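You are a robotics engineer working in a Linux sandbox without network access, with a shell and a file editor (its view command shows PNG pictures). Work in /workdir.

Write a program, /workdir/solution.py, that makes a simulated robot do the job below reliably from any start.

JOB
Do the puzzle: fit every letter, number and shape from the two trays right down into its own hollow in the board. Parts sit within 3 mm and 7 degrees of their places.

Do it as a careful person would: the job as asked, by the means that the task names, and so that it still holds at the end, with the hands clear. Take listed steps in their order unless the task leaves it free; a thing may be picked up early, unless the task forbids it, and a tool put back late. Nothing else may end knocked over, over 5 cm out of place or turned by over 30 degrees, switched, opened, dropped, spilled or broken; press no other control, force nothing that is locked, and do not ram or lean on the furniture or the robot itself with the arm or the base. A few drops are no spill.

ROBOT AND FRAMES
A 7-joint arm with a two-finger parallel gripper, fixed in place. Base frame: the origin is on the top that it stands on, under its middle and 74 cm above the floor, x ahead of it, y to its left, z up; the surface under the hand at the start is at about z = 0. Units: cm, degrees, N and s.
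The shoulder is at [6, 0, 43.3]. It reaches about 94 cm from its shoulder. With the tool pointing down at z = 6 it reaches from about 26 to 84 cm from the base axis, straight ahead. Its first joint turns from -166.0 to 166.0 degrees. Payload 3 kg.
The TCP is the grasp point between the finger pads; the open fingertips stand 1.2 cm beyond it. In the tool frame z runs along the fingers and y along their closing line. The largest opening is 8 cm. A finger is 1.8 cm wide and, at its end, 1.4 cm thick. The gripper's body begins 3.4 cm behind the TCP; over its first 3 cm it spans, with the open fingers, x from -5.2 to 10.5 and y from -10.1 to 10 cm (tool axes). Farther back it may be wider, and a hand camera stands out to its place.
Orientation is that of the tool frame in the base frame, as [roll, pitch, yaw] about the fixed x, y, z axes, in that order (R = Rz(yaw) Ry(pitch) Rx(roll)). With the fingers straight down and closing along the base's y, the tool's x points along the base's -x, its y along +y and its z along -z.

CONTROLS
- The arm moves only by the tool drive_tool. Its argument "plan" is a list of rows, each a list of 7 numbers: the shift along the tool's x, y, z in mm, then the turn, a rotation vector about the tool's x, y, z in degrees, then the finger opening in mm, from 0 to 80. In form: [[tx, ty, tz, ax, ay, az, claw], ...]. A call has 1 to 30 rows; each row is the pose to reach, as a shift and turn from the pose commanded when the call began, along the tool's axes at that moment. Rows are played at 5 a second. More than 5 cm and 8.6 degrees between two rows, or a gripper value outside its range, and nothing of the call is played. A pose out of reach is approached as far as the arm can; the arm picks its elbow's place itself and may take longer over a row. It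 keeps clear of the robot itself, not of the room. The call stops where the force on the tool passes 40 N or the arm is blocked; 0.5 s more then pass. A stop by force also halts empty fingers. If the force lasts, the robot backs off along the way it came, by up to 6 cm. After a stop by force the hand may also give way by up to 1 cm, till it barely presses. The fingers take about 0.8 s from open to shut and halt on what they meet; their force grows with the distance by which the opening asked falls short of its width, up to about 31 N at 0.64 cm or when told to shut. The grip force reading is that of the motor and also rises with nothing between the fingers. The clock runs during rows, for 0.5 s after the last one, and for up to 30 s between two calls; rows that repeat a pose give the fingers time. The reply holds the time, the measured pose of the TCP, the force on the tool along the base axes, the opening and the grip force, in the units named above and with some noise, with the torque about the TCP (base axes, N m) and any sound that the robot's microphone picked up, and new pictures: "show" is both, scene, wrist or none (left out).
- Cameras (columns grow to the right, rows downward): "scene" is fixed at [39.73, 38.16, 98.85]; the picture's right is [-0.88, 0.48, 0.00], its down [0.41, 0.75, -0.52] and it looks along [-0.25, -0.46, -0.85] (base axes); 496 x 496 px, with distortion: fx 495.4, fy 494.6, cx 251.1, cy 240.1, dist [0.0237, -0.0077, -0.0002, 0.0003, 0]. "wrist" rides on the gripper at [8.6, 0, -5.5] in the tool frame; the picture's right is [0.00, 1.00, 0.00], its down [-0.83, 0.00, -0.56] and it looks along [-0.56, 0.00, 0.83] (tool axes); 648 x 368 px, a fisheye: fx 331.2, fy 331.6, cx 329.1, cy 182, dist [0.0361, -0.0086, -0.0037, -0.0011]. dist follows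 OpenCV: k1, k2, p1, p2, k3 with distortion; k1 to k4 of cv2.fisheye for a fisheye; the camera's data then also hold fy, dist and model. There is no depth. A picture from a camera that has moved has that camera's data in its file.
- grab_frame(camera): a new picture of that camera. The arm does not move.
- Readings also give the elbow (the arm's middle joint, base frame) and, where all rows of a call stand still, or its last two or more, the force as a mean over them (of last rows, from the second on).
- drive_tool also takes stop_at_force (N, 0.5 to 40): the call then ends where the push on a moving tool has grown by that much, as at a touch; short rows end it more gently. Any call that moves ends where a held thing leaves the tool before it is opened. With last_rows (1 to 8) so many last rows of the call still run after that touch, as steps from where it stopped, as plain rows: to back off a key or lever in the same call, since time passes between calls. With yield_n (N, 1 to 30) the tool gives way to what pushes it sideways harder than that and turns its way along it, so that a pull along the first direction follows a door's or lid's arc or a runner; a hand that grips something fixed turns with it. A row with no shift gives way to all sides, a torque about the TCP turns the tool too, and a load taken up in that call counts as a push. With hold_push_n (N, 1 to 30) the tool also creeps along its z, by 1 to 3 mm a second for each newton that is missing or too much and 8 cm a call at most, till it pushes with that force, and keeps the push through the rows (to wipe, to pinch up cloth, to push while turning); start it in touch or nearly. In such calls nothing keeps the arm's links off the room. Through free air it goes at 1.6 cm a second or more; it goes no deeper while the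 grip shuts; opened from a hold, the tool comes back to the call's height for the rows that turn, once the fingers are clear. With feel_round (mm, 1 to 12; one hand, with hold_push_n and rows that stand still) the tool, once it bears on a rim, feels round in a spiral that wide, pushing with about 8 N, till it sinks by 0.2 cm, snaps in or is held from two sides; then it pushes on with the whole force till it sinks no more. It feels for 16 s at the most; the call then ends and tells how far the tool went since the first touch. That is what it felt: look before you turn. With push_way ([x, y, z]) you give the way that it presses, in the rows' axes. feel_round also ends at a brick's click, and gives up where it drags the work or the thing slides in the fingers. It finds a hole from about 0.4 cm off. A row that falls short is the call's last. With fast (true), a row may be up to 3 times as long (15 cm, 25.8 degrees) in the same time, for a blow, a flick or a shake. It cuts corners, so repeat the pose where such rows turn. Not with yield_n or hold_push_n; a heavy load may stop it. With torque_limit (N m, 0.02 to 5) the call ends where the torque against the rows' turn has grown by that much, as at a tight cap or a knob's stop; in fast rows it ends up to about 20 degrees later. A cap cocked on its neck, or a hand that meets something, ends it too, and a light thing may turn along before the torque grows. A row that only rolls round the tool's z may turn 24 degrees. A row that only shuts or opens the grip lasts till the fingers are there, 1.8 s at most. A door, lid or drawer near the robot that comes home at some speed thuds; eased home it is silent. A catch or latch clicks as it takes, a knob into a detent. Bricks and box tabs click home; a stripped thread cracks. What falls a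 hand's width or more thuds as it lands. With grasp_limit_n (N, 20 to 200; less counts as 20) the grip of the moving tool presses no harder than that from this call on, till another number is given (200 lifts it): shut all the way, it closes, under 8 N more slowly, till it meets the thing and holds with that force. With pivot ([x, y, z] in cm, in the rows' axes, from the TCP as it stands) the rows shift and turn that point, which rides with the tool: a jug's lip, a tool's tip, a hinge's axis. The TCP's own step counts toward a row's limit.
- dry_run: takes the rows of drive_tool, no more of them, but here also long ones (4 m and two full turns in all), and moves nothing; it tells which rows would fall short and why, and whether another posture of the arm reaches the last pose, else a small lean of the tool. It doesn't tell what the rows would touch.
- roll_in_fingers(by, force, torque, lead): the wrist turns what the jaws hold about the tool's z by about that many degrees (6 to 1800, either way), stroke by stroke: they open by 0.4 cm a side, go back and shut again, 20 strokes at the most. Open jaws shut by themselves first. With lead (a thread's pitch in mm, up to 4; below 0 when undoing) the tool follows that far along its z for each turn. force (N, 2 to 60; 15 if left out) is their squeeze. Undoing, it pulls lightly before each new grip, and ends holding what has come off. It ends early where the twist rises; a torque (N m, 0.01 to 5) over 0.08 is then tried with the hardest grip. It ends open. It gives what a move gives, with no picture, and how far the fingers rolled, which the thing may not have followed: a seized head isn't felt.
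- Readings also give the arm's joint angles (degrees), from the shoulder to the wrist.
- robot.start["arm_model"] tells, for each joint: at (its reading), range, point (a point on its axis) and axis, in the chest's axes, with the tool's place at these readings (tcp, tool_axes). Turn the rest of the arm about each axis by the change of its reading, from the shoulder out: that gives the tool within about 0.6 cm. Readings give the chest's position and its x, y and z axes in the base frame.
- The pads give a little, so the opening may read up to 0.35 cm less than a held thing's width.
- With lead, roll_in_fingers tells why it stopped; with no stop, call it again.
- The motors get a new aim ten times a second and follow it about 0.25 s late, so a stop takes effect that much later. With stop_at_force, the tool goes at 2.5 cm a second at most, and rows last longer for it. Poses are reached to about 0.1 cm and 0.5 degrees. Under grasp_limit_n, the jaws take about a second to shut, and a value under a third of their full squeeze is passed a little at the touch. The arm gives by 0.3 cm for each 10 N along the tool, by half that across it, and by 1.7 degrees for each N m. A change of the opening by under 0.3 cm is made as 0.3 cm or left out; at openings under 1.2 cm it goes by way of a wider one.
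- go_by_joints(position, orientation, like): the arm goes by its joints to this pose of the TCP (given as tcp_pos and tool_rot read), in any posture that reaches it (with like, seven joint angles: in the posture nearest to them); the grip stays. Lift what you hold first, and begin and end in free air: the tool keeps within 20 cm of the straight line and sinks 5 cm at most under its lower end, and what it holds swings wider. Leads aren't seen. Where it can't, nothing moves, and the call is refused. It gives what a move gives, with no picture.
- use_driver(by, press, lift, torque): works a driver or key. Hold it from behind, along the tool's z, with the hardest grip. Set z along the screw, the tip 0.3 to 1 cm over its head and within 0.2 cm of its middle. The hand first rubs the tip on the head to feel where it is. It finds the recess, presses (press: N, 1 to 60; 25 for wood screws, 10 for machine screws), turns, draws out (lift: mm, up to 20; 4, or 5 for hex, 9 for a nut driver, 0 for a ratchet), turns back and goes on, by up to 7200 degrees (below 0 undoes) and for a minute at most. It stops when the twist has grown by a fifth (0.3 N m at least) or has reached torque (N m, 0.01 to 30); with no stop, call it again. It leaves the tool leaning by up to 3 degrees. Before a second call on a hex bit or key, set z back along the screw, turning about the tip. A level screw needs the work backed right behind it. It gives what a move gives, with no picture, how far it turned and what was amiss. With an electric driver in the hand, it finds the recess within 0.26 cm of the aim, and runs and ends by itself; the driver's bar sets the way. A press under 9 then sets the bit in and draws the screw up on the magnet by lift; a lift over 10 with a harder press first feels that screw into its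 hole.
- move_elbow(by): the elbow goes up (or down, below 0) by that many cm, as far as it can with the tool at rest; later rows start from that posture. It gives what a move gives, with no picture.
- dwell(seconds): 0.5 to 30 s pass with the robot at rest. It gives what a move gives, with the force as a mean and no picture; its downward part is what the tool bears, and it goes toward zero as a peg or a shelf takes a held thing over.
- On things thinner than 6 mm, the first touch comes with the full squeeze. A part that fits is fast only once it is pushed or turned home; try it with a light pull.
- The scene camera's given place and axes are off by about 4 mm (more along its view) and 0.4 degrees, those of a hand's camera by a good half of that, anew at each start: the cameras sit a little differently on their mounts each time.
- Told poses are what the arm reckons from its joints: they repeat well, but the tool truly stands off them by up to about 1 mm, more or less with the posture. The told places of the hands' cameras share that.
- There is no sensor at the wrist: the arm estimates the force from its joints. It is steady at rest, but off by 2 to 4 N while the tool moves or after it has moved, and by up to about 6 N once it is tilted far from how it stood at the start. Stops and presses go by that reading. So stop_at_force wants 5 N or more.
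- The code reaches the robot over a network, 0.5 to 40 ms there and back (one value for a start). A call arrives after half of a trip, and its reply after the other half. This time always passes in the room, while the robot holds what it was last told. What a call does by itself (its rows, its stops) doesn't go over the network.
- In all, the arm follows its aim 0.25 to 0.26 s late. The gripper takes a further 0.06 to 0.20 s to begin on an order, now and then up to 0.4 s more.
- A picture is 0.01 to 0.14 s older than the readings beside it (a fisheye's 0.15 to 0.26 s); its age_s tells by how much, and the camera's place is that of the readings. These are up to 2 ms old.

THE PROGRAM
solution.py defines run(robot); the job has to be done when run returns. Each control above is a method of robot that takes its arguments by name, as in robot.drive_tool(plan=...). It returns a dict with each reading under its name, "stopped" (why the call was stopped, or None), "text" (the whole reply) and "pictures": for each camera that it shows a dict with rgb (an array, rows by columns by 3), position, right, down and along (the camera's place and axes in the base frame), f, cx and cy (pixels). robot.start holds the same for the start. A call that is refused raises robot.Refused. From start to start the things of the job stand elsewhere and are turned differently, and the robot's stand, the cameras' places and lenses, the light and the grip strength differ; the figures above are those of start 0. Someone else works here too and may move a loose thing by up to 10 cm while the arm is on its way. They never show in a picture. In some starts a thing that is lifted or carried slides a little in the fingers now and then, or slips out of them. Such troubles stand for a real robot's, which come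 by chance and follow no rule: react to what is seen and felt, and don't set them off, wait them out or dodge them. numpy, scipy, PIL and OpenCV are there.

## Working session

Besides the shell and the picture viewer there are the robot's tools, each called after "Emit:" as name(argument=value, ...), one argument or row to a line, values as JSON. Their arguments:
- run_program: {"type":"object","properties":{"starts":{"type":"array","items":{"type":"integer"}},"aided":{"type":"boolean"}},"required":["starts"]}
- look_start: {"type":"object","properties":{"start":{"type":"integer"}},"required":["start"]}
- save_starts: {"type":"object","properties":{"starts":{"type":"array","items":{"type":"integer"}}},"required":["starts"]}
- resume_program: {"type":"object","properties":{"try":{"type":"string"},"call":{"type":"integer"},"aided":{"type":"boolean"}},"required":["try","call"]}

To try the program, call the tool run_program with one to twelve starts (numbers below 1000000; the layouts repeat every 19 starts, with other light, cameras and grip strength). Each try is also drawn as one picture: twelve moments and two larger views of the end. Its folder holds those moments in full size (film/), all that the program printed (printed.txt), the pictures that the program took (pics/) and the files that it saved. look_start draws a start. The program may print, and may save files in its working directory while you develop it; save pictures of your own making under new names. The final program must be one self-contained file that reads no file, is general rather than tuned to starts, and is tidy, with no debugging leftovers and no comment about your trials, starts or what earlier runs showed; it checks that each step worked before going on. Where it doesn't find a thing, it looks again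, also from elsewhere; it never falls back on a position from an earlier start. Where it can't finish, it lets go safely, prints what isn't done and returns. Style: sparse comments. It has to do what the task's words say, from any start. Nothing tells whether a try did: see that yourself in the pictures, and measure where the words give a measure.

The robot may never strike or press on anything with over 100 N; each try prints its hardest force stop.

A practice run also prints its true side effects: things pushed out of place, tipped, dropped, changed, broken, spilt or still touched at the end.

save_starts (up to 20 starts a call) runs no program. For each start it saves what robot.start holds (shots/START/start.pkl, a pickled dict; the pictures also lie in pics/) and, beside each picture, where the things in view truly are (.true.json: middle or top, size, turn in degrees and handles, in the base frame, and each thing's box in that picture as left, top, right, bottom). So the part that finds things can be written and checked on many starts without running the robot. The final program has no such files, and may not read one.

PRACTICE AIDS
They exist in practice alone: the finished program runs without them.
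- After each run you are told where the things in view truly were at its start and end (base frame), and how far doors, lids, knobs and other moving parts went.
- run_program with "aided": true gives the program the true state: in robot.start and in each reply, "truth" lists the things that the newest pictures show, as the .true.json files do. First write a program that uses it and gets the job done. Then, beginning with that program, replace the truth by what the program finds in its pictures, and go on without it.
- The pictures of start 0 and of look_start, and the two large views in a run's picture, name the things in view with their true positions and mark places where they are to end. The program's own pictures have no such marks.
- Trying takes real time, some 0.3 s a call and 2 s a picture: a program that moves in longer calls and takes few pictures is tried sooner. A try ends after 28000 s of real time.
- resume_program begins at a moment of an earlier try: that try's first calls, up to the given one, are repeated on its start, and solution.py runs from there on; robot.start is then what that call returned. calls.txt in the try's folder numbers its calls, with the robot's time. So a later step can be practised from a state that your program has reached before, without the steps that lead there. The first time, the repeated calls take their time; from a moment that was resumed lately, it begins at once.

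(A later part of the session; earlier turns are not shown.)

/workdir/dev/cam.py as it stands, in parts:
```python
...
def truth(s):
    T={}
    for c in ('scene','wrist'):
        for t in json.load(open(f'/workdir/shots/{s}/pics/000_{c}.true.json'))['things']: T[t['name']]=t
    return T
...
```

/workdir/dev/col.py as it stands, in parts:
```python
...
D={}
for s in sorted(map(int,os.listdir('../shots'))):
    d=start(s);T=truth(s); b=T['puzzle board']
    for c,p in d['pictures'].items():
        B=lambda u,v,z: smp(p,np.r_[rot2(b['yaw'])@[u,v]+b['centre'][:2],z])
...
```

View /workdir/dev/t.png

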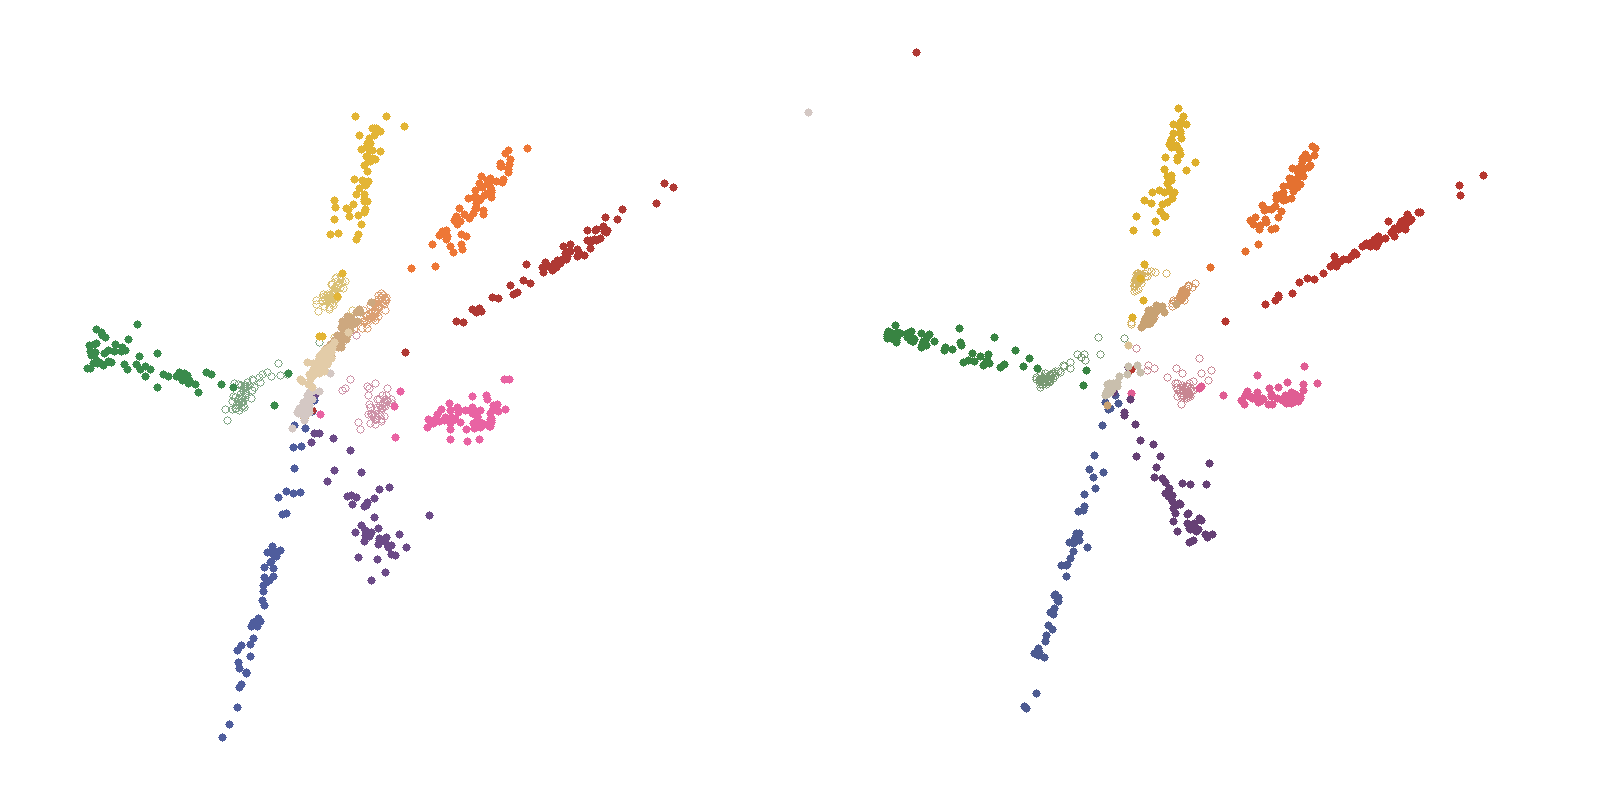

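```bash
mkdir -p /workdir/src; cd /workdir/src; cat > a_model.py <<'E'
"""Fit the letters, numbers and shapes of a wooden puzzle into their hollows.

Lengths are in cm and angles in degrees; a pose is a 4 x 4 matrix in the base frame.
A piece's frame lies in its underside, the board's frame in its top.
"""
from collections import namedtuple

import cv2
import numpy as np
from scipy.ndimage import gaussian_filter1d
from scipy.spatial import cKDTree
from scipy.spatial.transform import Rotation

THICK = 2.0
BOARD_HALF = np.array([18.0, 11.8])
BOARD_TOP = 1.6
HOLLOW_DEPTH = 0.6
HOLLOW_PLAY = 0.1
TRAY_FLOOR = 0.5

# Range of hue, least saturation, and the paint on the floor of a hollow.
COLOURS = {
    "yellow": (63, 105, 0.205, (213, 181, 101)),
    "orange": (40, 64, 0.225, (212, 152, 102)),
    "red": (18, 42, 0.17, (180, 100, 90)),
    "pink": (-28, 21, 0.10, (200, 134, 147)),
    "purple": (-80, -25, 0.05, (145, 110, 140)),
    "blue": (-135, -76, 0.05, (105, 115, 145)),
    "green": (125, 205, 0.07, (122, 154, 115)),
}
WOOD = (220, 198, 158)


# ---------------------------------------------------------------- geometry

def frame(xyz=(0, 0, 0), yaw=0.0, pitch=0.0, roll=0.0):
    pose = np.eye(4)
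    pose[:3, :3] = Rotation.from_euler("xyz", [roll, pitch, yaw], degrees=True).as_matrix()
    pose[:3, 3] = xyz
    return pose


def apply(pose, points):
    return np.asarray(points) @ pose[:3, :3].T + pose[:3, 3]


def inverse(pose):
    return np.linalg.inv(pose)


def shifted(pose, by):
    return frame(by) @ pose


def raised(pose, by):
    return shifted(pose, (0, 0, by))


def nudged(pose, change):
    """The pose shifted by change[:3] and turned by change[3:6] about its own origin."""
    out = pose.copy()
    out[:3, :3] = cv2.Rodrigues(np.radians(np.asarray(change[3:6], float)))[0] @ pose[:3, :3]
    out[:3, 3] += change[:3]
    return out


def turn_between(a, b):
    return Rotation.from_matrix(a[:3, :3].T @ b[:3, :3]).as_rotvec(degrees=True)


def distance(a, b):
    return float(np.linalg.norm(a[:3, 3] - b[:3, 3]))


def heading(pose):
    return float(np.degrees(np.arctan2(pose[1, 0], pose[0, 0])))


def slant(pose):
    return float(np.degrees(np.arccos(np.clip(pose[2, 2], -1, 1))))


def wrap(angle, low=-180.0, period=360.0):
    return (angle - low) % period + low


def at_height(points, z):
    return np.concatenate([points, np.full((*points.shape[:-1], 1), float(z))], axis=-1)


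def lattice(*axes):
    return np.stack(np.meshgrid(*axes), axis=-1).reshape(-1, len(axes)).astype(float)


def hidden(points, eye, boxes):
    """Which points a box (pose, low corner, high corner) hides from the eye."""
    out = np.zeros(len(points), bool)
    for pose, low, high in boxes:
        back = inverse(pose)
        start = apply(back, eye)
        way = apply(back, points) - start + 1e-9
        a, b = (np.array(low) - start) / way, (np.array(high) - start) / way
        enter, leave = np.minimum(a, b).max(axis=1), np.maximum(a, b).min(axis=1)
        out |= (enter < leave) & (enter < 1) & (leave > 0)
    return out


# ---------------------------------------------------------------- the puzzle

Grip = namedtuple("Grip", "middle angle width cost")


def arc(x, y, rx, ry, start=0, end=360):
    t = np.radians(np.linspace(start, end, 60))
    return list(zip(x + rx * np.cos(t), y + ry * np.sin(t)))


def polygon(radii, first=90):
    t = np.radians(first + np.linspace(0, 360, len(radii) + 1))
    r = np.array([*radii, radii[0]])
    return list(zip(r * np.cos(t), r * np.sin(t)))


class Shape:
    """A piece drawn as strokes with a round pen; one that fits in several turns is solid."""

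    STEP, SPAN = 0.04, 3.6

    def __init__(self, name, colour, home, strokes, pen=0.5, turns=1):
        self.name, self.colour, self.pen, self.turns = name, colour, pen, turns
        self.home = frame((*home, -HOLLOW_DEPTH))
        self.spine = cKDTree(np.vstack([
            np.linspace(a, b, int(np.hypot(a[0] - b[0], a[1] - b[1]) / 0.02) + 2)
            for stroke in strokes for a, b in zip(stroke, stroke[1:])]))
        self.axis = np.arange(-self.SPAN, self.SPAN + 1e-6, self.STEP)
        self.field = self.spine.query(lattice(self.axis, self.axis))[0].reshape(len(self.axis), -1)
        if turns > 1:
            core = np.zeros(self.field.shape, np.uint8)
            cv2.fillPoly(core, [self.cells(np.array(strokes[0]))], 1)
            self.field[core > 0] = 0
        self.field -= pen
        self.loops = self.trace(0, cv2.RETR_LIST)
        self.outline = np.vstack(self.loops)
        self.edge, self.normal = self.with_normals(self.outline, 0)
        self.rim_loop = self.trace(HOLLOW_PLAY, cv2.RETR_EXTERNAL)[0]
        self.rim, self.rim_normal = self.with_normals(self.rim_loop[::2], HOLLOW_PLAY)
        self.area = (self.field < 0).sum() * self.STEP ** 2
        self.grips = self.find_grips()

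    def cells(self, points):
        return np.round((points + self.SPAN) / self.STEP).astype(np.int32)

    def clearance(self, points):
        """Signed distance of points, given in the piece's frame, from the piece."""
        inner = np.clip(points[..., :2], -self.SPAN, self.SPAN)
        cell = self.cells(inner)
        flat = self.field[cell[..., 1], cell[..., 0]] + np.linalg.norm(points[..., :2] - inner, axis=-1)
        return np.maximum(flat, np.abs(points[..., 2] - THICK / 2) - THICK / 2)

    def outward(self, points):
        reach, index = self.spine.query(points)
        foot = self.spine.data[index]
        return foot, (points - foot) / reach[:, None]

    def trace(self, level, mode):
        found = cv2.findContours((self.field < level).astype(np.uint8), mode, cv2.CHAIN_APPROX_NONE)[0]
        loops = [self.outward(self.axis[loop[::2, 0]]) for loop in found]
        return [foot + normal * (self.pen + level) for foot, normal in loops]

    def with_normals(self, points, level):
        normal = self.outward(points)[1]
        smooth = self.spine.query(points + 0.12 * normal)[0] > self.pen + level + 0.11
        return points[smooth], normal[smooth]

    def box(self, pose, margin=0.1):
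        return (pose, [*(self.outline.min(axis=0) - margin), 0],
                [*(self.outline.max(axis=0) + margin), THICK + margin])

    def find_grips(self):
        """Places where both pads bear squarely on the piece and face each other."""
        found = []
        for angle in range(0, 180, 2):
            turn = frame(yaw=angle)[:2, :2]
            x, y = (self.outline @ turn).T
            for offset in np.arange(-1.8, 1.81, 0.15):
                pad, finger = np.abs(x - offset) < 0.55, np.abs(x - offset) < 1.25
                if not pad.any():
                    continue
                low, high = y[pad].min(), y[pad].max()
                if y[finger].max() > high + 0.025 or y[finger].min() < low - 0.025 or high - low < 1.5:
                    continue
                a, b = x[finger & (y > high - 0.03)], x[finger & (y < low + 0.03)]
                skew = max(0, abs(np.median(a) - np.median(b)) - max(np.ptp(a), np.ptp(b)) / 2 + 0.2)
                if skew > 0.2 * (high - low):
                    continue
                flat = min(max(np.ptp(a), np.ptp(b)), 1.8)
                astray = max(abs(np.median(a) - offset), abs(np.median(b) - offset))
                cost = 8 * skew / (high - low) + 0.6 * (1.8 - flat) + 0.8 * astray + 0.3 * abs(offset)
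                found.append(Grip(turn @ [offset, (low + high) / 2], angle, high - low, cost))
        kept = []
        for grip in sorted(found, key=lambda g: g.cost):
            if all(abs(wrap(grip.angle - other.angle, -90, 180)) > 13 for other in kept):
                kept.append(grip)
        return kept


def make_shapes():
    return [
        Shape("A", "pink", (-13.68, 7.39), [[(-1.79, -2.2), (0, 2.2), (1.79, -2.2)], [(-1.2, -0.9), (1.2, -0.9)]]),
        Shape("B", "yellow", (-7.01, 7.39), [
            [(-1.35, 0.1), (-1.35, 2.2), *arc(-0.03, 1.15, 1.1, 1.05, 90, -90), (-1.35, 0.1),
             *arc(0.19, -1.05, 1.17, 1.15, 90, -90), (-1.35, -2.2), (-1.35, 0.1)]]),
        Shape("C", "green", (-0.49, 7.39), [arc(0.3, 0, 1.89, 2.2, 48, 312)]),
        Shape("a", "red", (-13.66, -0.6), [arc(-0.01, 0, 1.34, 1.34), [(1.36, -1.38), (1.36, 1.38)]]),
        Shape("b", "orange", (-7.1, 0), [arc(0.02, -0.86, 1.34, 1.34), [(-1.37, -2.2), (-1.37, 2.2)]]),
        Shape("c", "blue", (-0.55, -0.6), [arc(0.27, 0, 1.39, 1.39, 53, 307)]),
        Shape("1", "purple", (-13.59, -7.4), [
            [(-1.07, 1.29), (0.01, 2.2), (0.01, -2.2)], [(-1.08, -2.2), (1.08, -2.2)]]),
        Shape("2", "blue", (-7.08, -7.4), [[*arc(0, 0.95, 1.23, 1.25, 160, -43), (-1.28, -2.2), (1.28, -2.2)]]),
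        Shape("3", "red", (-0.38, -7.4), [
            [*arc(-0.1, 1.15, 1.19, 1.05, 150, -90), (-0.39, 0.1), *arc(-0.1, -1.05, 1.29, 1.15, 90, -150)]]),
        Shape("circle", "orange", (6.51, 3.99), [arc(0, 0, 1.8, 1.8)], pen=0.39, turns=36),
        Shape("triangle", "green", (13.31, 3.39), [polygon([2.385] * 3)], pen=0.39, turns=3),
        Shape("square", "yellow", (6.51, -4.0), [polygon([2.225] * 4, 45)], pen=0.42, turns=4),
        Shape("star", "pink", (13.3, -4.21), [polygon([2.286, 1.06] * 5)], pen=0.29, turns=5),
    ]
E
cat > b_vision.py <<'E'


# ---------------------------------------------------------------- seeing

Sighting = namedtuple("Sighting", "pose support count")


def chroma(rgb):
    share = np.asarray(rgb, np.float32) + 2
    red, green, blue = np.moveaxis(share / share.sum(axis=-1, keepdims=True), -1, 0)
    return np.stack([0.707 * (red - green), 0.408 * (red + green - 2 * blue)], axis=-1)


class View:
    """A picture with its camera model and the boxes that stand in its way."""

    def __init__(self, picture, mount=np.eye(4), boxes=()):
        u, _, v = np.linalg.svd(np.array([picture["right"], picture["down"], picture["along"]], float).T)
        self.told = frame(picture["position"])
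        self.told[:3, :3] = u @ v
        self.set_mount(mount)
        self.boxes = list(boxes)
        self.rgb = np.asarray(picture["rgb"], np.float32)
        self.focal = np.array([picture["f"], picture.get("fy", picture["f"])], float)
        self.centre = np.array([picture["cx"], picture["cy"]], float)
        self.lens = np.array(picture.get("dist", np.zeros(5)), float)
        self.fisheye = picture.get("model") == "fisheye"
        smooth = cv2.GaussianBlur(self.rgb, (0, 0), 0.8)
        self.chroma = chroma(smooth)
        self.bright = smooth.max(axis=-1)
        self.paints = {}

    def set_mount(self, mount):
        self.pose = self.told @ mount
        self.eye = self.pose[:3, 3]

    def project(self, points):
        x, y, z = np.moveaxis((points - self.eye) @ self.pose[:3, :3], -1, 0)
        k = self.lens
        if self.fisheye:
            radius = np.hypot(x, y) + 1e-9
            angle = np.minimum(np.arctan2(radius, z), 1.35)
            a2 = angle ** 2
            gain = angle * (1 + a2 * (k[0] + a2 * (k[1] + a2 * (k[2] + a2 * k[3])))) / radius
            x, y = x * gain, y * gain
        else:
            x, y = x / np.maximum(z, 1e-3), y / np.maximum(z, 1e-3)
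            r2 = np.minimum(x * x + y * y, 2)
            gain = 1 + r2 * (k[0] + r2 * (k[1] + r2 * k[4]))
            x, y = (x * gain + 2 * k[2] * x * y + k[3] * (r2 + 2 * x * x),
                    y * gain + 2 * k[3] * x * y + k[2] * (r2 + 2 * y * y))
        return np.stack([x, y], axis=-1) * self.focal + self.centre

    def ground(self, pixel, z):
        """Where the ray through a pixel meets the height z, or None."""
        undistort = cv2.fisheye.undistortPoints if self.fisheye else cv2.undistortPoints
        flat = (np.array(pixel, float) - self.centre) / self.focal
        ray = self.pose[:3, :3] @ [*undistort(flat.reshape(1, 1, 2), np.eye(3), self.lens).ravel(), 1]
        if ray[2] > -0.35 * np.linalg.norm(ray):
            return None
        return self.eye + ray * (z - self.eye[2]) / ray[2]

    def shows(self, points, boxes=(), border=4):
        pixel = self.project(points)
        size = np.array(self.rgb.shape[1::-1])
        inside = ((pixel > border) & (pixel < size - 1 - border)).all(axis=-1)
        return inside & ~hidden(points, self.eye, self.boxes + list(boxes))

    def paint(self, colour):
        """How much each pixel looks like a piece of this colour, from 0 to 1."""
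        if colour not in self.paints:
            low, high, least, _ = COLOURS[colour]
            x, y = self.chroma[..., 0] - 0.005, self.chroma[..., 1] - 0.008
            off = np.abs(wrap(np.degrees(np.arctan2(y, x)) - (low + high) / 2))
            self.paints[colour] = (np.clip(((high - low) / 2 - off) / 4 + 0.5, 0, 1)
                                   * np.clip((np.hypot(x, y) - least) / 0.04 + 0.5, 0, 1)
                                   * np.clip((self.bright - 22) / 16, 0, 1)).astype(np.float32)
        return self.paints[colour]


def sample(image, pixels, method=cv2.INTER_LINEAR):
    pixels = np.clip(pixels, -1e4, 1e4).astype(np.float32)
    return cv2.remap(image, pixels[..., 0], pixels[..., 1], method, borderMode=cv2.BORDER_REPLICATE)


def find_edges(view, pose, points, normals, reach, strength):
    """Search across a model outline for its edge: pixel, outward direction and strength."""
    pixel = view.project(apply(pose, points))
    along = view.project(apply(pose, points + 0.01 * np.cross([0, 0, 1], normals))) - pixel
    out = view.project(apply(pose, points + 0.01 * normals)) - pixel
    across = along[:, ::-1] * [1, -1] / np.linalg.norm(along, axis=1, keepdims=True)
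    across *= np.where((across * out).sum(axis=1) < 0, -1, 1)[:, None]
    steps = np.arange(-reach - 0.5, reach + 0.51, 0.5)
    line = pixel[:, None] + steps[:, None] * across[:, None]
    half = 0.5 * across[:, None]
    slope = (sample(view.rgb, line + half, cv2.INTER_CUBIC) - sample(view.rgb, line - half, cv2.INTER_CUBIC))
    score = strength(gaussian_filter1d(slope, 1.0, axis=1, mode="nearest"), line, across[:, None])
    before, middle, after = score[:, :-2], score[:, 1:-1], score[:, 2:]
    peaks = np.where((middle >= before) & (middle > after), middle, 0)
    best = (peaks * np.exp(-0.5 * (steps[1:-1] / reach) ** 2)).argmax(axis=1)
    a, b, c, peak = (v[np.arange(len(points)), best] for v in (before, middle, after, peaks))
    offset = steps[1:-1][best] + np.clip(0.25 * (a - c) / np.minimum(a - 2 * b + c, -1e-6), -0.25, 0.25)
    return pixel + offset[:, None] * across, across, peak


def solve(misfit, change, spread, weights, scale):
    """Robust Gauss-Newton steps on edge misfits in pixels, held near zero by the spread."""
    steps = np.eye(len(change)) * 1e-3
    now = misfit(change)
    slope = np.stack([(misfit(change + step) - now) / 1e-3 for step in steps], axis=1)
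    prior = np.diag(1 / np.asarray(spread, float) ** 2)
    step = np.zeros(len(change))
    for _ in range(6):
        weight = 0.25 * weights / (1 + ((now + slope @ step) / scale) ** 2) ** 2
        step = np.linalg.solve(slope.T @ (slope * weight[:, None]) + prior,
                               -slope.T @ (weight * now) - prior @ change)
    return change + step


def rim_edges(view, board, shapes, reach, boxes=()):
    """The rims of the shapes' hollows: board points, pixels, directions and whether found."""
    points = at_height(np.vstack([s.rim + s.home[:2, 3] for s in shapes]), 0)
    normals = at_height(np.vstack([s.rim_normal for s in shapes]), 0)
    way = apply(board, points) - view.eye
    seen = view.shows(apply(board, points), boxes, reach + 2) & (-way[:, 2] > 0.5 * np.linalg.norm(way, axis=1))
    if not seen.any():
        return points[seen], np.zeros((0, 2)), np.zeros((0, 2)), np.zeros(0, bool)
    pixel, across, peak = find_edges(view, board, points[seen], normals[seen], reach,
                                     lambda slope, line, way: slope @ [0.2, 0.4, 0.4])
    return points[seen], pixel, across, peak > 2.5


def fit_board(view, board, shapes, spread, reaches, boxes=()):
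    change, now, close = np.zeros(7), board, np.zeros(0, bool)
    for reach in reaches:
        points, pixel, across, found = rim_edges(view, now, shapes, reach, boxes)
        if found.sum() < 15:
            return Sighting(board, 0.0, len(found))

        def misfit(c):
            return ((view.project(apply(nudged(board, c), points)) - pixel) * across).sum(axis=1) + c[6]

        change = solve(misfit, change, [*spread, 0.3], found, max(1.0, 0.7 * reach))
        now, close = nudged(board, change), found & (np.abs(misfit(change)) < 1.0)
    return Sighting(now, close.mean(), len(close))


def calibrate(views, board, shapes):
    """The hand camera's true place on its mount, and the board, from several views of it."""
    change = np.zeros(13)
    spread = [1, 1, 0.06, 0.05, 0.05, 2, 0.3, 0.3, 0.3, 0.4, 0.4, 0.4, 0.3]
    for reach in (8, 5, 3, 2, 2):
        edges = [rim_edges(view, nudged(board, change), shapes, reach) for view in views]
        found = np.concatenate([e[3] for e in edges])

        def misfit(c):
            parts = []
            for view, (points, pixel, across, _) in zip(views, edges):
                view.set_mount(nudged(np.eye(4), c[6:12]))
                parts.append(((view.project(apply(nudged(board, c), points)) - pixel) * across).sum(axis=1))
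            return np.concatenate(parts) + c[12]

        change = solve(misfit, change, spread, found, max(1.0, 0.7 * reach))
        close = found & (np.abs(misfit(change)) < 1.0)
    return nudged(np.eye(4), change[6:12]), Sighting(nudged(board, change), close.sum() / max(len(close), 1), len(close))


def spot_board(view, shapes):
    """The board's rough pose from its pattern of colours, or None."""
    scale, middle, half = 2.5, np.array([35.0, 0.0]), 160

    def off_wood(colour):
        off = colour - chroma(WOOD)
        return off / np.maximum(np.linalg.norm(off, axis=-1, keepdims=True), 0.1)

    size = np.round(BOARD_HALF * scale).astype(int) - 2
    pattern = np.zeros((2 * size[1] + 1, 2 * size[0] + 1, 2), np.float32)
    for shape in shapes:
        loop = np.round(((shape.rim_loop + shape.home[:2, 3]) * scale + size) * 16).astype(np.int32)
        cv2.fillPoly(pattern, [loop], off_wood(chroma(COLOURS[shape.colour][3])).tolist(), shift=4)
    pattern = cv2.GaussianBlur(pattern, (0, 0), 0.7)
    pattern -= pattern.mean(axis=(0, 1))
    axis = np.arange(-half, half + 1) / scale
    points = at_height(lattice(axis, axis) + middle, BOARD_TOP - 0.2)
    plan = off_wood(sample(view.chroma, view.project(points).reshape(len(axis), -1, 2)))
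    plan *= view.shows(points).reshape(len(axis), -1, 1)
    best = (0.25, None)
    for yaw in range(0, 360, 3):
        turned = cv2.warpAffine(plan, cv2.getRotationMatrix2D((half, half), yaw, 1), plan.shape[:2])
        _, score, _, corner = cv2.minMaxLoc(cv2.matchTemplate(turned, pattern, cv2.TM_CCORR))
        score /= (pattern ** 2).sum()
        if score > best[0]:
            place = (corner + size - half) / scale
            best = (score, frame((*middle, BOARD_TOP), yaw) @ frame((*place, 0)))
    return best[1]


def visible_edges(view, shape, pose, boxes):
    """Points of a piece's upper and lower edge in view, and which lie on its silhouette."""
    points = np.vstack([at_height(shape.edge - 0.02 * shape.normal, z) for z in (0.03, THICK - 0.03)])
    normals = at_height(np.vstack([shape.normal] * 2), 0)
    sight = apply(inverse(pose), view.eye) - points
    span = np.linalg.norm(sight, axis=1)
    sight /= span[:, None]
    wall = (sight * normals).sum(axis=1)
    face = sight[:, 2] * (points[:, 2] - THICK / 2) > 0
    steps = np.arange(0.2, 4.5, 0.25)[:, None, None] * sight
    beside = points + 0.12 * normals + (points - [0, 0, THICK / 2]) * [0, 0, 0.04]
    covered = (shape.clearance(beside + steps) < 0).any(axis=0)
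    backed = (shape.clearance(beside - steps) < 0).any(axis=0)
    wall_pixels = wall * THICK * view.focal[0] / span
    keep = (face | (wall > 0)) & ~covered & ~((wall_pixels > 0) & (wall_pixels < 3))
    keep &= view.shows(apply(pose, points), boxes)
    outer = (face != (wall > 0)) & ~backed
    return points[keep], normals[keep], outer[keep]


def fit_piece(view, shape, guess, spread, reaches, boxes=(), start=None):
    """Fit a piece's edges near the guess; support is the share of its silhouette that is met."""
    paint = view.paint(shape.colour)
    change = np.zeros(7)
    if start is not None:
        change[:3] = start[:3, 3] - guess[:3, 3]
        change[3:6] = guess[:3, :3] @ turn_between(guess, start)
    for reach in reaches:
        now = nudged(guess, change)
        points, normals, outer = visible_edges(view, shape, now, boxes)
        if outer.sum() < 15:
            return Sighting(guess, 0.0, 0)

        def strength(slope, line, way):
            inside, outside = sample(paint, line - 2.5 * way), sample(paint, line + 2.5 * way)
            likely = np.where(outer[:, None], 0.15 + inside * (1 - 0.85 * outside), 0.1 + inside * outside)
            return np.linalg.norm(slope, axis=-1) * gaussian_filter1d(likely, 3.0, axis=1, mode="nearest")

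        pixel, across, peak = find_edges(view, now, points, normals, reach, strength)
        found = peak > np.where(outer, 3.0, 2.0)

        def misfit(c):
            return ((view.project(apply(nudged(guess, c), points)) - pixel) * across).sum(axis=1) + c[6] * outer

        change = solve(misfit, change, [*spread, 0.4], found * np.where(outer, 1, 0.25), max(1.0, 0.7 * reach))
        close = found & (np.abs(misfit(change)) < 1.2)
    upper = outer & (apply(now, points)[:, 2] > apply(now, [0, 0, THICK / 2])[2])
    support = close[outer].mean()
    if upper.sum() >= 15:
        support = min(support, close[upper].mean())
    return Sighting(nudged(guess, change), support, int(outer.sum()))


def match_outline(view, shape, guesses, boxes=(), hollows=()):
    """Slide each guess sideways to where its silhouette best covers the piece's colour."""
    scale, half, room = 7.0, 34, 17
    centre = apply(guesses[0], [0, 0, THICK / 2])
    axis = np.arange(-half - room, half + room + 1) / scale
    points = at_height(lattice(axis, axis), 0) + centre
    known = view.shows(points, boxes, 1).reshape(len(axis), -1).astype(np.float32)
    paint = sample(view.paint(shape.colour), view.project(points).reshape(len(axis), -1, 2)) * known

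    def cells(world, anchor, size):
        flat = view.eye[:2] + (world - view.eye)[:, :2] * (centre[2] - view.eye[2]) / (world[:, 2:] - view.eye[2])
        return np.round(((flat - anchor[:2]) * scale + size) * 16).astype(np.int32)

    # The floor of a hollow has its piece's hue, so it counts neither way.
    floors = np.zeros_like(known)
    for loop in hollows:
        cv2.fillPoly(floors, [cells(loop, centre, half + room)], 1.0, shift=4)
    unsure = paint * cv2.dilate(floors, np.ones((3, 3)))
    known, paint = known - unsure, paint - unsure
    results = []
    for guess in guesses:
        faces = [[cells(apply(guess, at_height(loop, z)), centre, half) for loop in shape.loops] for z in (0, THICK)]
        body = np.zeros((2 * half + 1,) * 2, np.float32)
        for face in faces:
            cv2.fillPoly(body, face, 1.0, shift=4)
        cv2.polylines(body, np.stack([np.vstack(face) for face in faces], axis=1), False, 1.0, shift=4)
        body = 0.5 * (body + cv2.erode(body, np.ones((3, 3))))
        halo = cv2.dilate(body, np.ones((7, 7))) - body
        gain = (cv2.matchTemplate(paint, body - halo, cv2.TM_CCORR)
                - cv2.matchTemplate(known - paint, body, cv2.TM_CCORR))
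        _, score, _, corner = cv2.minMaxLoc(gain)
        results.append((score, score / body.sum(), shifted(guess, [*((np.array(corner) - room) / scale), 0])))
    return [result[1:] for result in sorted(results, key=lambda result: -result[0])]


def blobs(view, shape, z):
    """Middles, at the height z, of the patches of a piece's colour that could be the piece."""
    mask = cv2.morphologyEx((view.paint(shape.colour) > 0.5).astype(np.uint8), cv2.MORPH_OPEN, np.ones((3, 3)))
    _, _, stats, centres = cv2.connectedComponentsWithStats(mask)
    found = []
    for area, pixel in zip(stats[1:, cv2.CC_STAT_AREA], centres[1:]):
        point = view.ground(pixel, z) if area > 40 else None
        if point is not None:
            size = area * (np.linalg.norm(point - view.eye) / view.focal[0]) ** 2
            if 0.4 * shape.area < size < 70:
                found.append(point)
    return found
E
cd ../dev; cat > lib.py <<'E'
import sys, glob, pickle, json, time
src=''.join(open(f).read() for f in sorted(glob.glob('/workdir/src/[a-y]_*.py')))
open('/workdir/dev/sol.py','w').write(src)
from sol import *
from cam import start, truth
LONG={'A':'capital a','B':'capital b','C':'capital c','a':'small a','b':'small b','c':'small c','1':'number one','2':'number two','3':'number three','circle':'circle','triangle':'triangle','square':'square','star':'star'}
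def true_pose(t,s):
    o={'triangle':-.6,'star':-.22}.get(s.name,0)
    return frame((*t['centre'][:2],t['centre'][2]-1),t['yaw'])@frame((0,o,0))
E
cat > t.py <<'E'
from lib import *
import os
t=time.time(); S=make_shapes(); print(time.time()-t)
im=np.full((3*380,5*380,3),255,np.uint8)
for i,s in enumerate(S):
    o=np.array([190+380*(i%5),190+380*(i//5)]); f=lambda p:np.round(o+np.asarray(p)*[45,-45]).astype(np.int32)
    cv2.fillPoly(im,[f(l) for l in s.loops],(190,190,190)); cv2.polylines(im,[f(s.rim_loop)],True,(0,0,0))
    print(s.name,[(g.angle,round(g.width,1),round(g.cost,2)) for g in s.grips][:9])
    for g in s.grips:
        T=frame((*g.middle,0),g.angle); c=(0,int(max(0,200-100*g.cost)),int(min(255,120*g.cost)))
        for y in (-1,1): cv2.polylines(im,[f(apply(T,[[-.9,y*g.width/2,0],[.9,y*g.width/2,0]])[:,:2])],False,c,2)
        cv2.polylines(im,[f(apply(T,[[0,-g.width/2,0],[0,g.width/2,0]])[:,:2])],False,c,1)
cv2.imwrite('t.png',im)
out=[]
for s in sorted(map(int,os.listdir('../shots'))):
    d=start(s); b=truth(s)['puzzle board']; t=time.time()
    v=View(d['pictures']['scene']); B=spot_board(v,S)
    out.append((s,None) if B is None else (s,round(np.hypot(*(B[:2,3]-b['centre'][:2])),1),round(wrap(heading(B)-b['yaw']))))
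print(str(out).replace('np.float64',''),time.time()-t)
E
python3 t.py | sed 's/np.float64//g'
```

```text
0.8381681442260742
A [(68, (4.3), (0.44)), (112, (4.3), (0.44)), (158, (5.7), (1.36)), (22, (5.7), (1.36)), (90, (4.6), (1.8))]
B [(0, (5.4), (0.24)), (90, (3.7), (0.34)), (158, (5.7), (0.88)), (26, (5.7), (0.9)), (122, (4.1), (1.6)), (108, (4.0), (2.3)), (144, (5.5), (2.31)), (40, (5.6), (2.39)), (76, (3.6), (2.43))]
C [(0, (5.4), (0.79)), (14, (5.4), (1.15)), (166, (5.4), (1.15)), (150, (5.3), (1.61)), (30, (5.3), (1.61)), (136, (5.1), (1.88)), (44, (5.1), (1.88)), (122, (4.9), (2.4)), (58, (4.9), (2.4))]
a [(90, (3.7), (0.0)), (0, (3.7), (0.26)), (46, (4.3), (0.75)), (134, (4.3), (0.75)), (166, (3.6), (1.41)), (14, (3.6), (1.41)), (148, (4.2), (1.58)), (32, (4.2), (1.58)), (118, (4.2), (1.82))]
b [(90, (3.7), (0.29)), (0, (5.4), (0.72)), (24, (5.7), (0.84)), (132, (4.3), (1.0)), (166, (3.7), (1.37)), (146, (4.2), (1.48)), (118, (4.2), (2.01)), (38, (5.6), (2.16))]
c [(146, (3.8), (0.81)), (34, (3.8), (0.81)), (166, (3.8), (0.82)), (14, (3.8), (0.82)), (0, (3.8), (0.84)), (132, (3.8), (1.37)), (48, (3.8), (1.37)), (86, (3.1), (1.51)), (64, (3.6), (2.23))]
1 [(0, (5.4), (0.03)), (90, (2.1), (0.42)), (132, (2.4), (0.7)), (14, (5.5), (1.32)), (146, (2.3), (1.34)), (166, (5.5), (1.38)), (38, (5.1), (1.73)), (118, (2.4), (2.55)), (104, (3.1), (3.31))]
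2 [(0, (5.4), (0.0)), (158, (5.6), (0.91)), (24, (5.6), (0.92)), (54, (3.5), (0.97)), (68, (3.5), (1.01)), (82, (3.4), (1.56)), (144, (5.5), (2.3)), (38, (5.5), (2.43)), (100, (3.3), (2.54))]
3 [(102, (3.5), (0.75)), (178, (5.4), (0.8)), (76, (3.3), (1.17)), (12, (5.4), (1.35)), (164, (5.3), (1.5)), (116, (2.9), (1.59)), (28, (5.2), (2.19)), (150, (5.2), (2.45))]
circle [(120, (4.4), (0.64)), (60, (4.4), (0.64)), (90, (4.4), (0.65)), (106, (4.4), (0.68)), (74, (4.4), (0.68)), (38, (4.4), (0.68)), (142, (4.4), (0.68)), (20, (4.4), (0.69)), (160, (4.4), (0.69))]
triangle [(0, (4.4), (0.0)), (60, (4.4), (0.02)), (120, (4.4), (0.02)), (90, (4.9), (1.39)), (150, (4.9), (1.6)), (30, (4.9), (1.6))]
square [(0, (4.0), (0.0)), (90, (4.0), (0.0)), (134, (5.3), (1.17)), (46, (5.3), (1.17))]
star [(124, (3.3), (0.75)), (56, (3.3), (0.75)), (12, (3.3), (0.76)), (168, (3.3), (0.76)), (90, (4.9), (1.42)), (154, (3.2), (1.92)), (26, (3.2), (1.92))]
[(0, (0.7), -1), (1, (0.4), -1), (2, (0.9), 1), (3, (1.0), 1), (4, (0.7), 0), (5, (0.5), -1), (6, (0.5), -2), (7, (1.3), 2), (8, (0.6), 0), (9, (1.5), 0), (10, (1.0), 2), (11, (0.4), -1), (12, (0.3), 0), (13, (0.6), -1), (14, (0.6), 1), (15, (1.2), 0), (16, (0.5), 1), (17, (0.6), 0), (18, (0.9), 1), (100, (0.8), -1), (101, (0.2), 1), (102, (0.1), 2), (103, (1.1), 0), (104, (1.5), 0), (105, (0.3), 2), (106, (1.0), -1), (107, (0.7), 0), (108, (0.8), -1), (109, (1.3), 1), (110, (0.7), 0), (111, (1.5), 1), (112, (0.5), 0), (113, (0.5), -2), (114, (0.6), -1), (115, (1.0), -1), (116, (0.9), 1), (117, (1.5), 1), (118, (1.5), 0), (119, (0.2), -1)] 0.7852420806884766
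```

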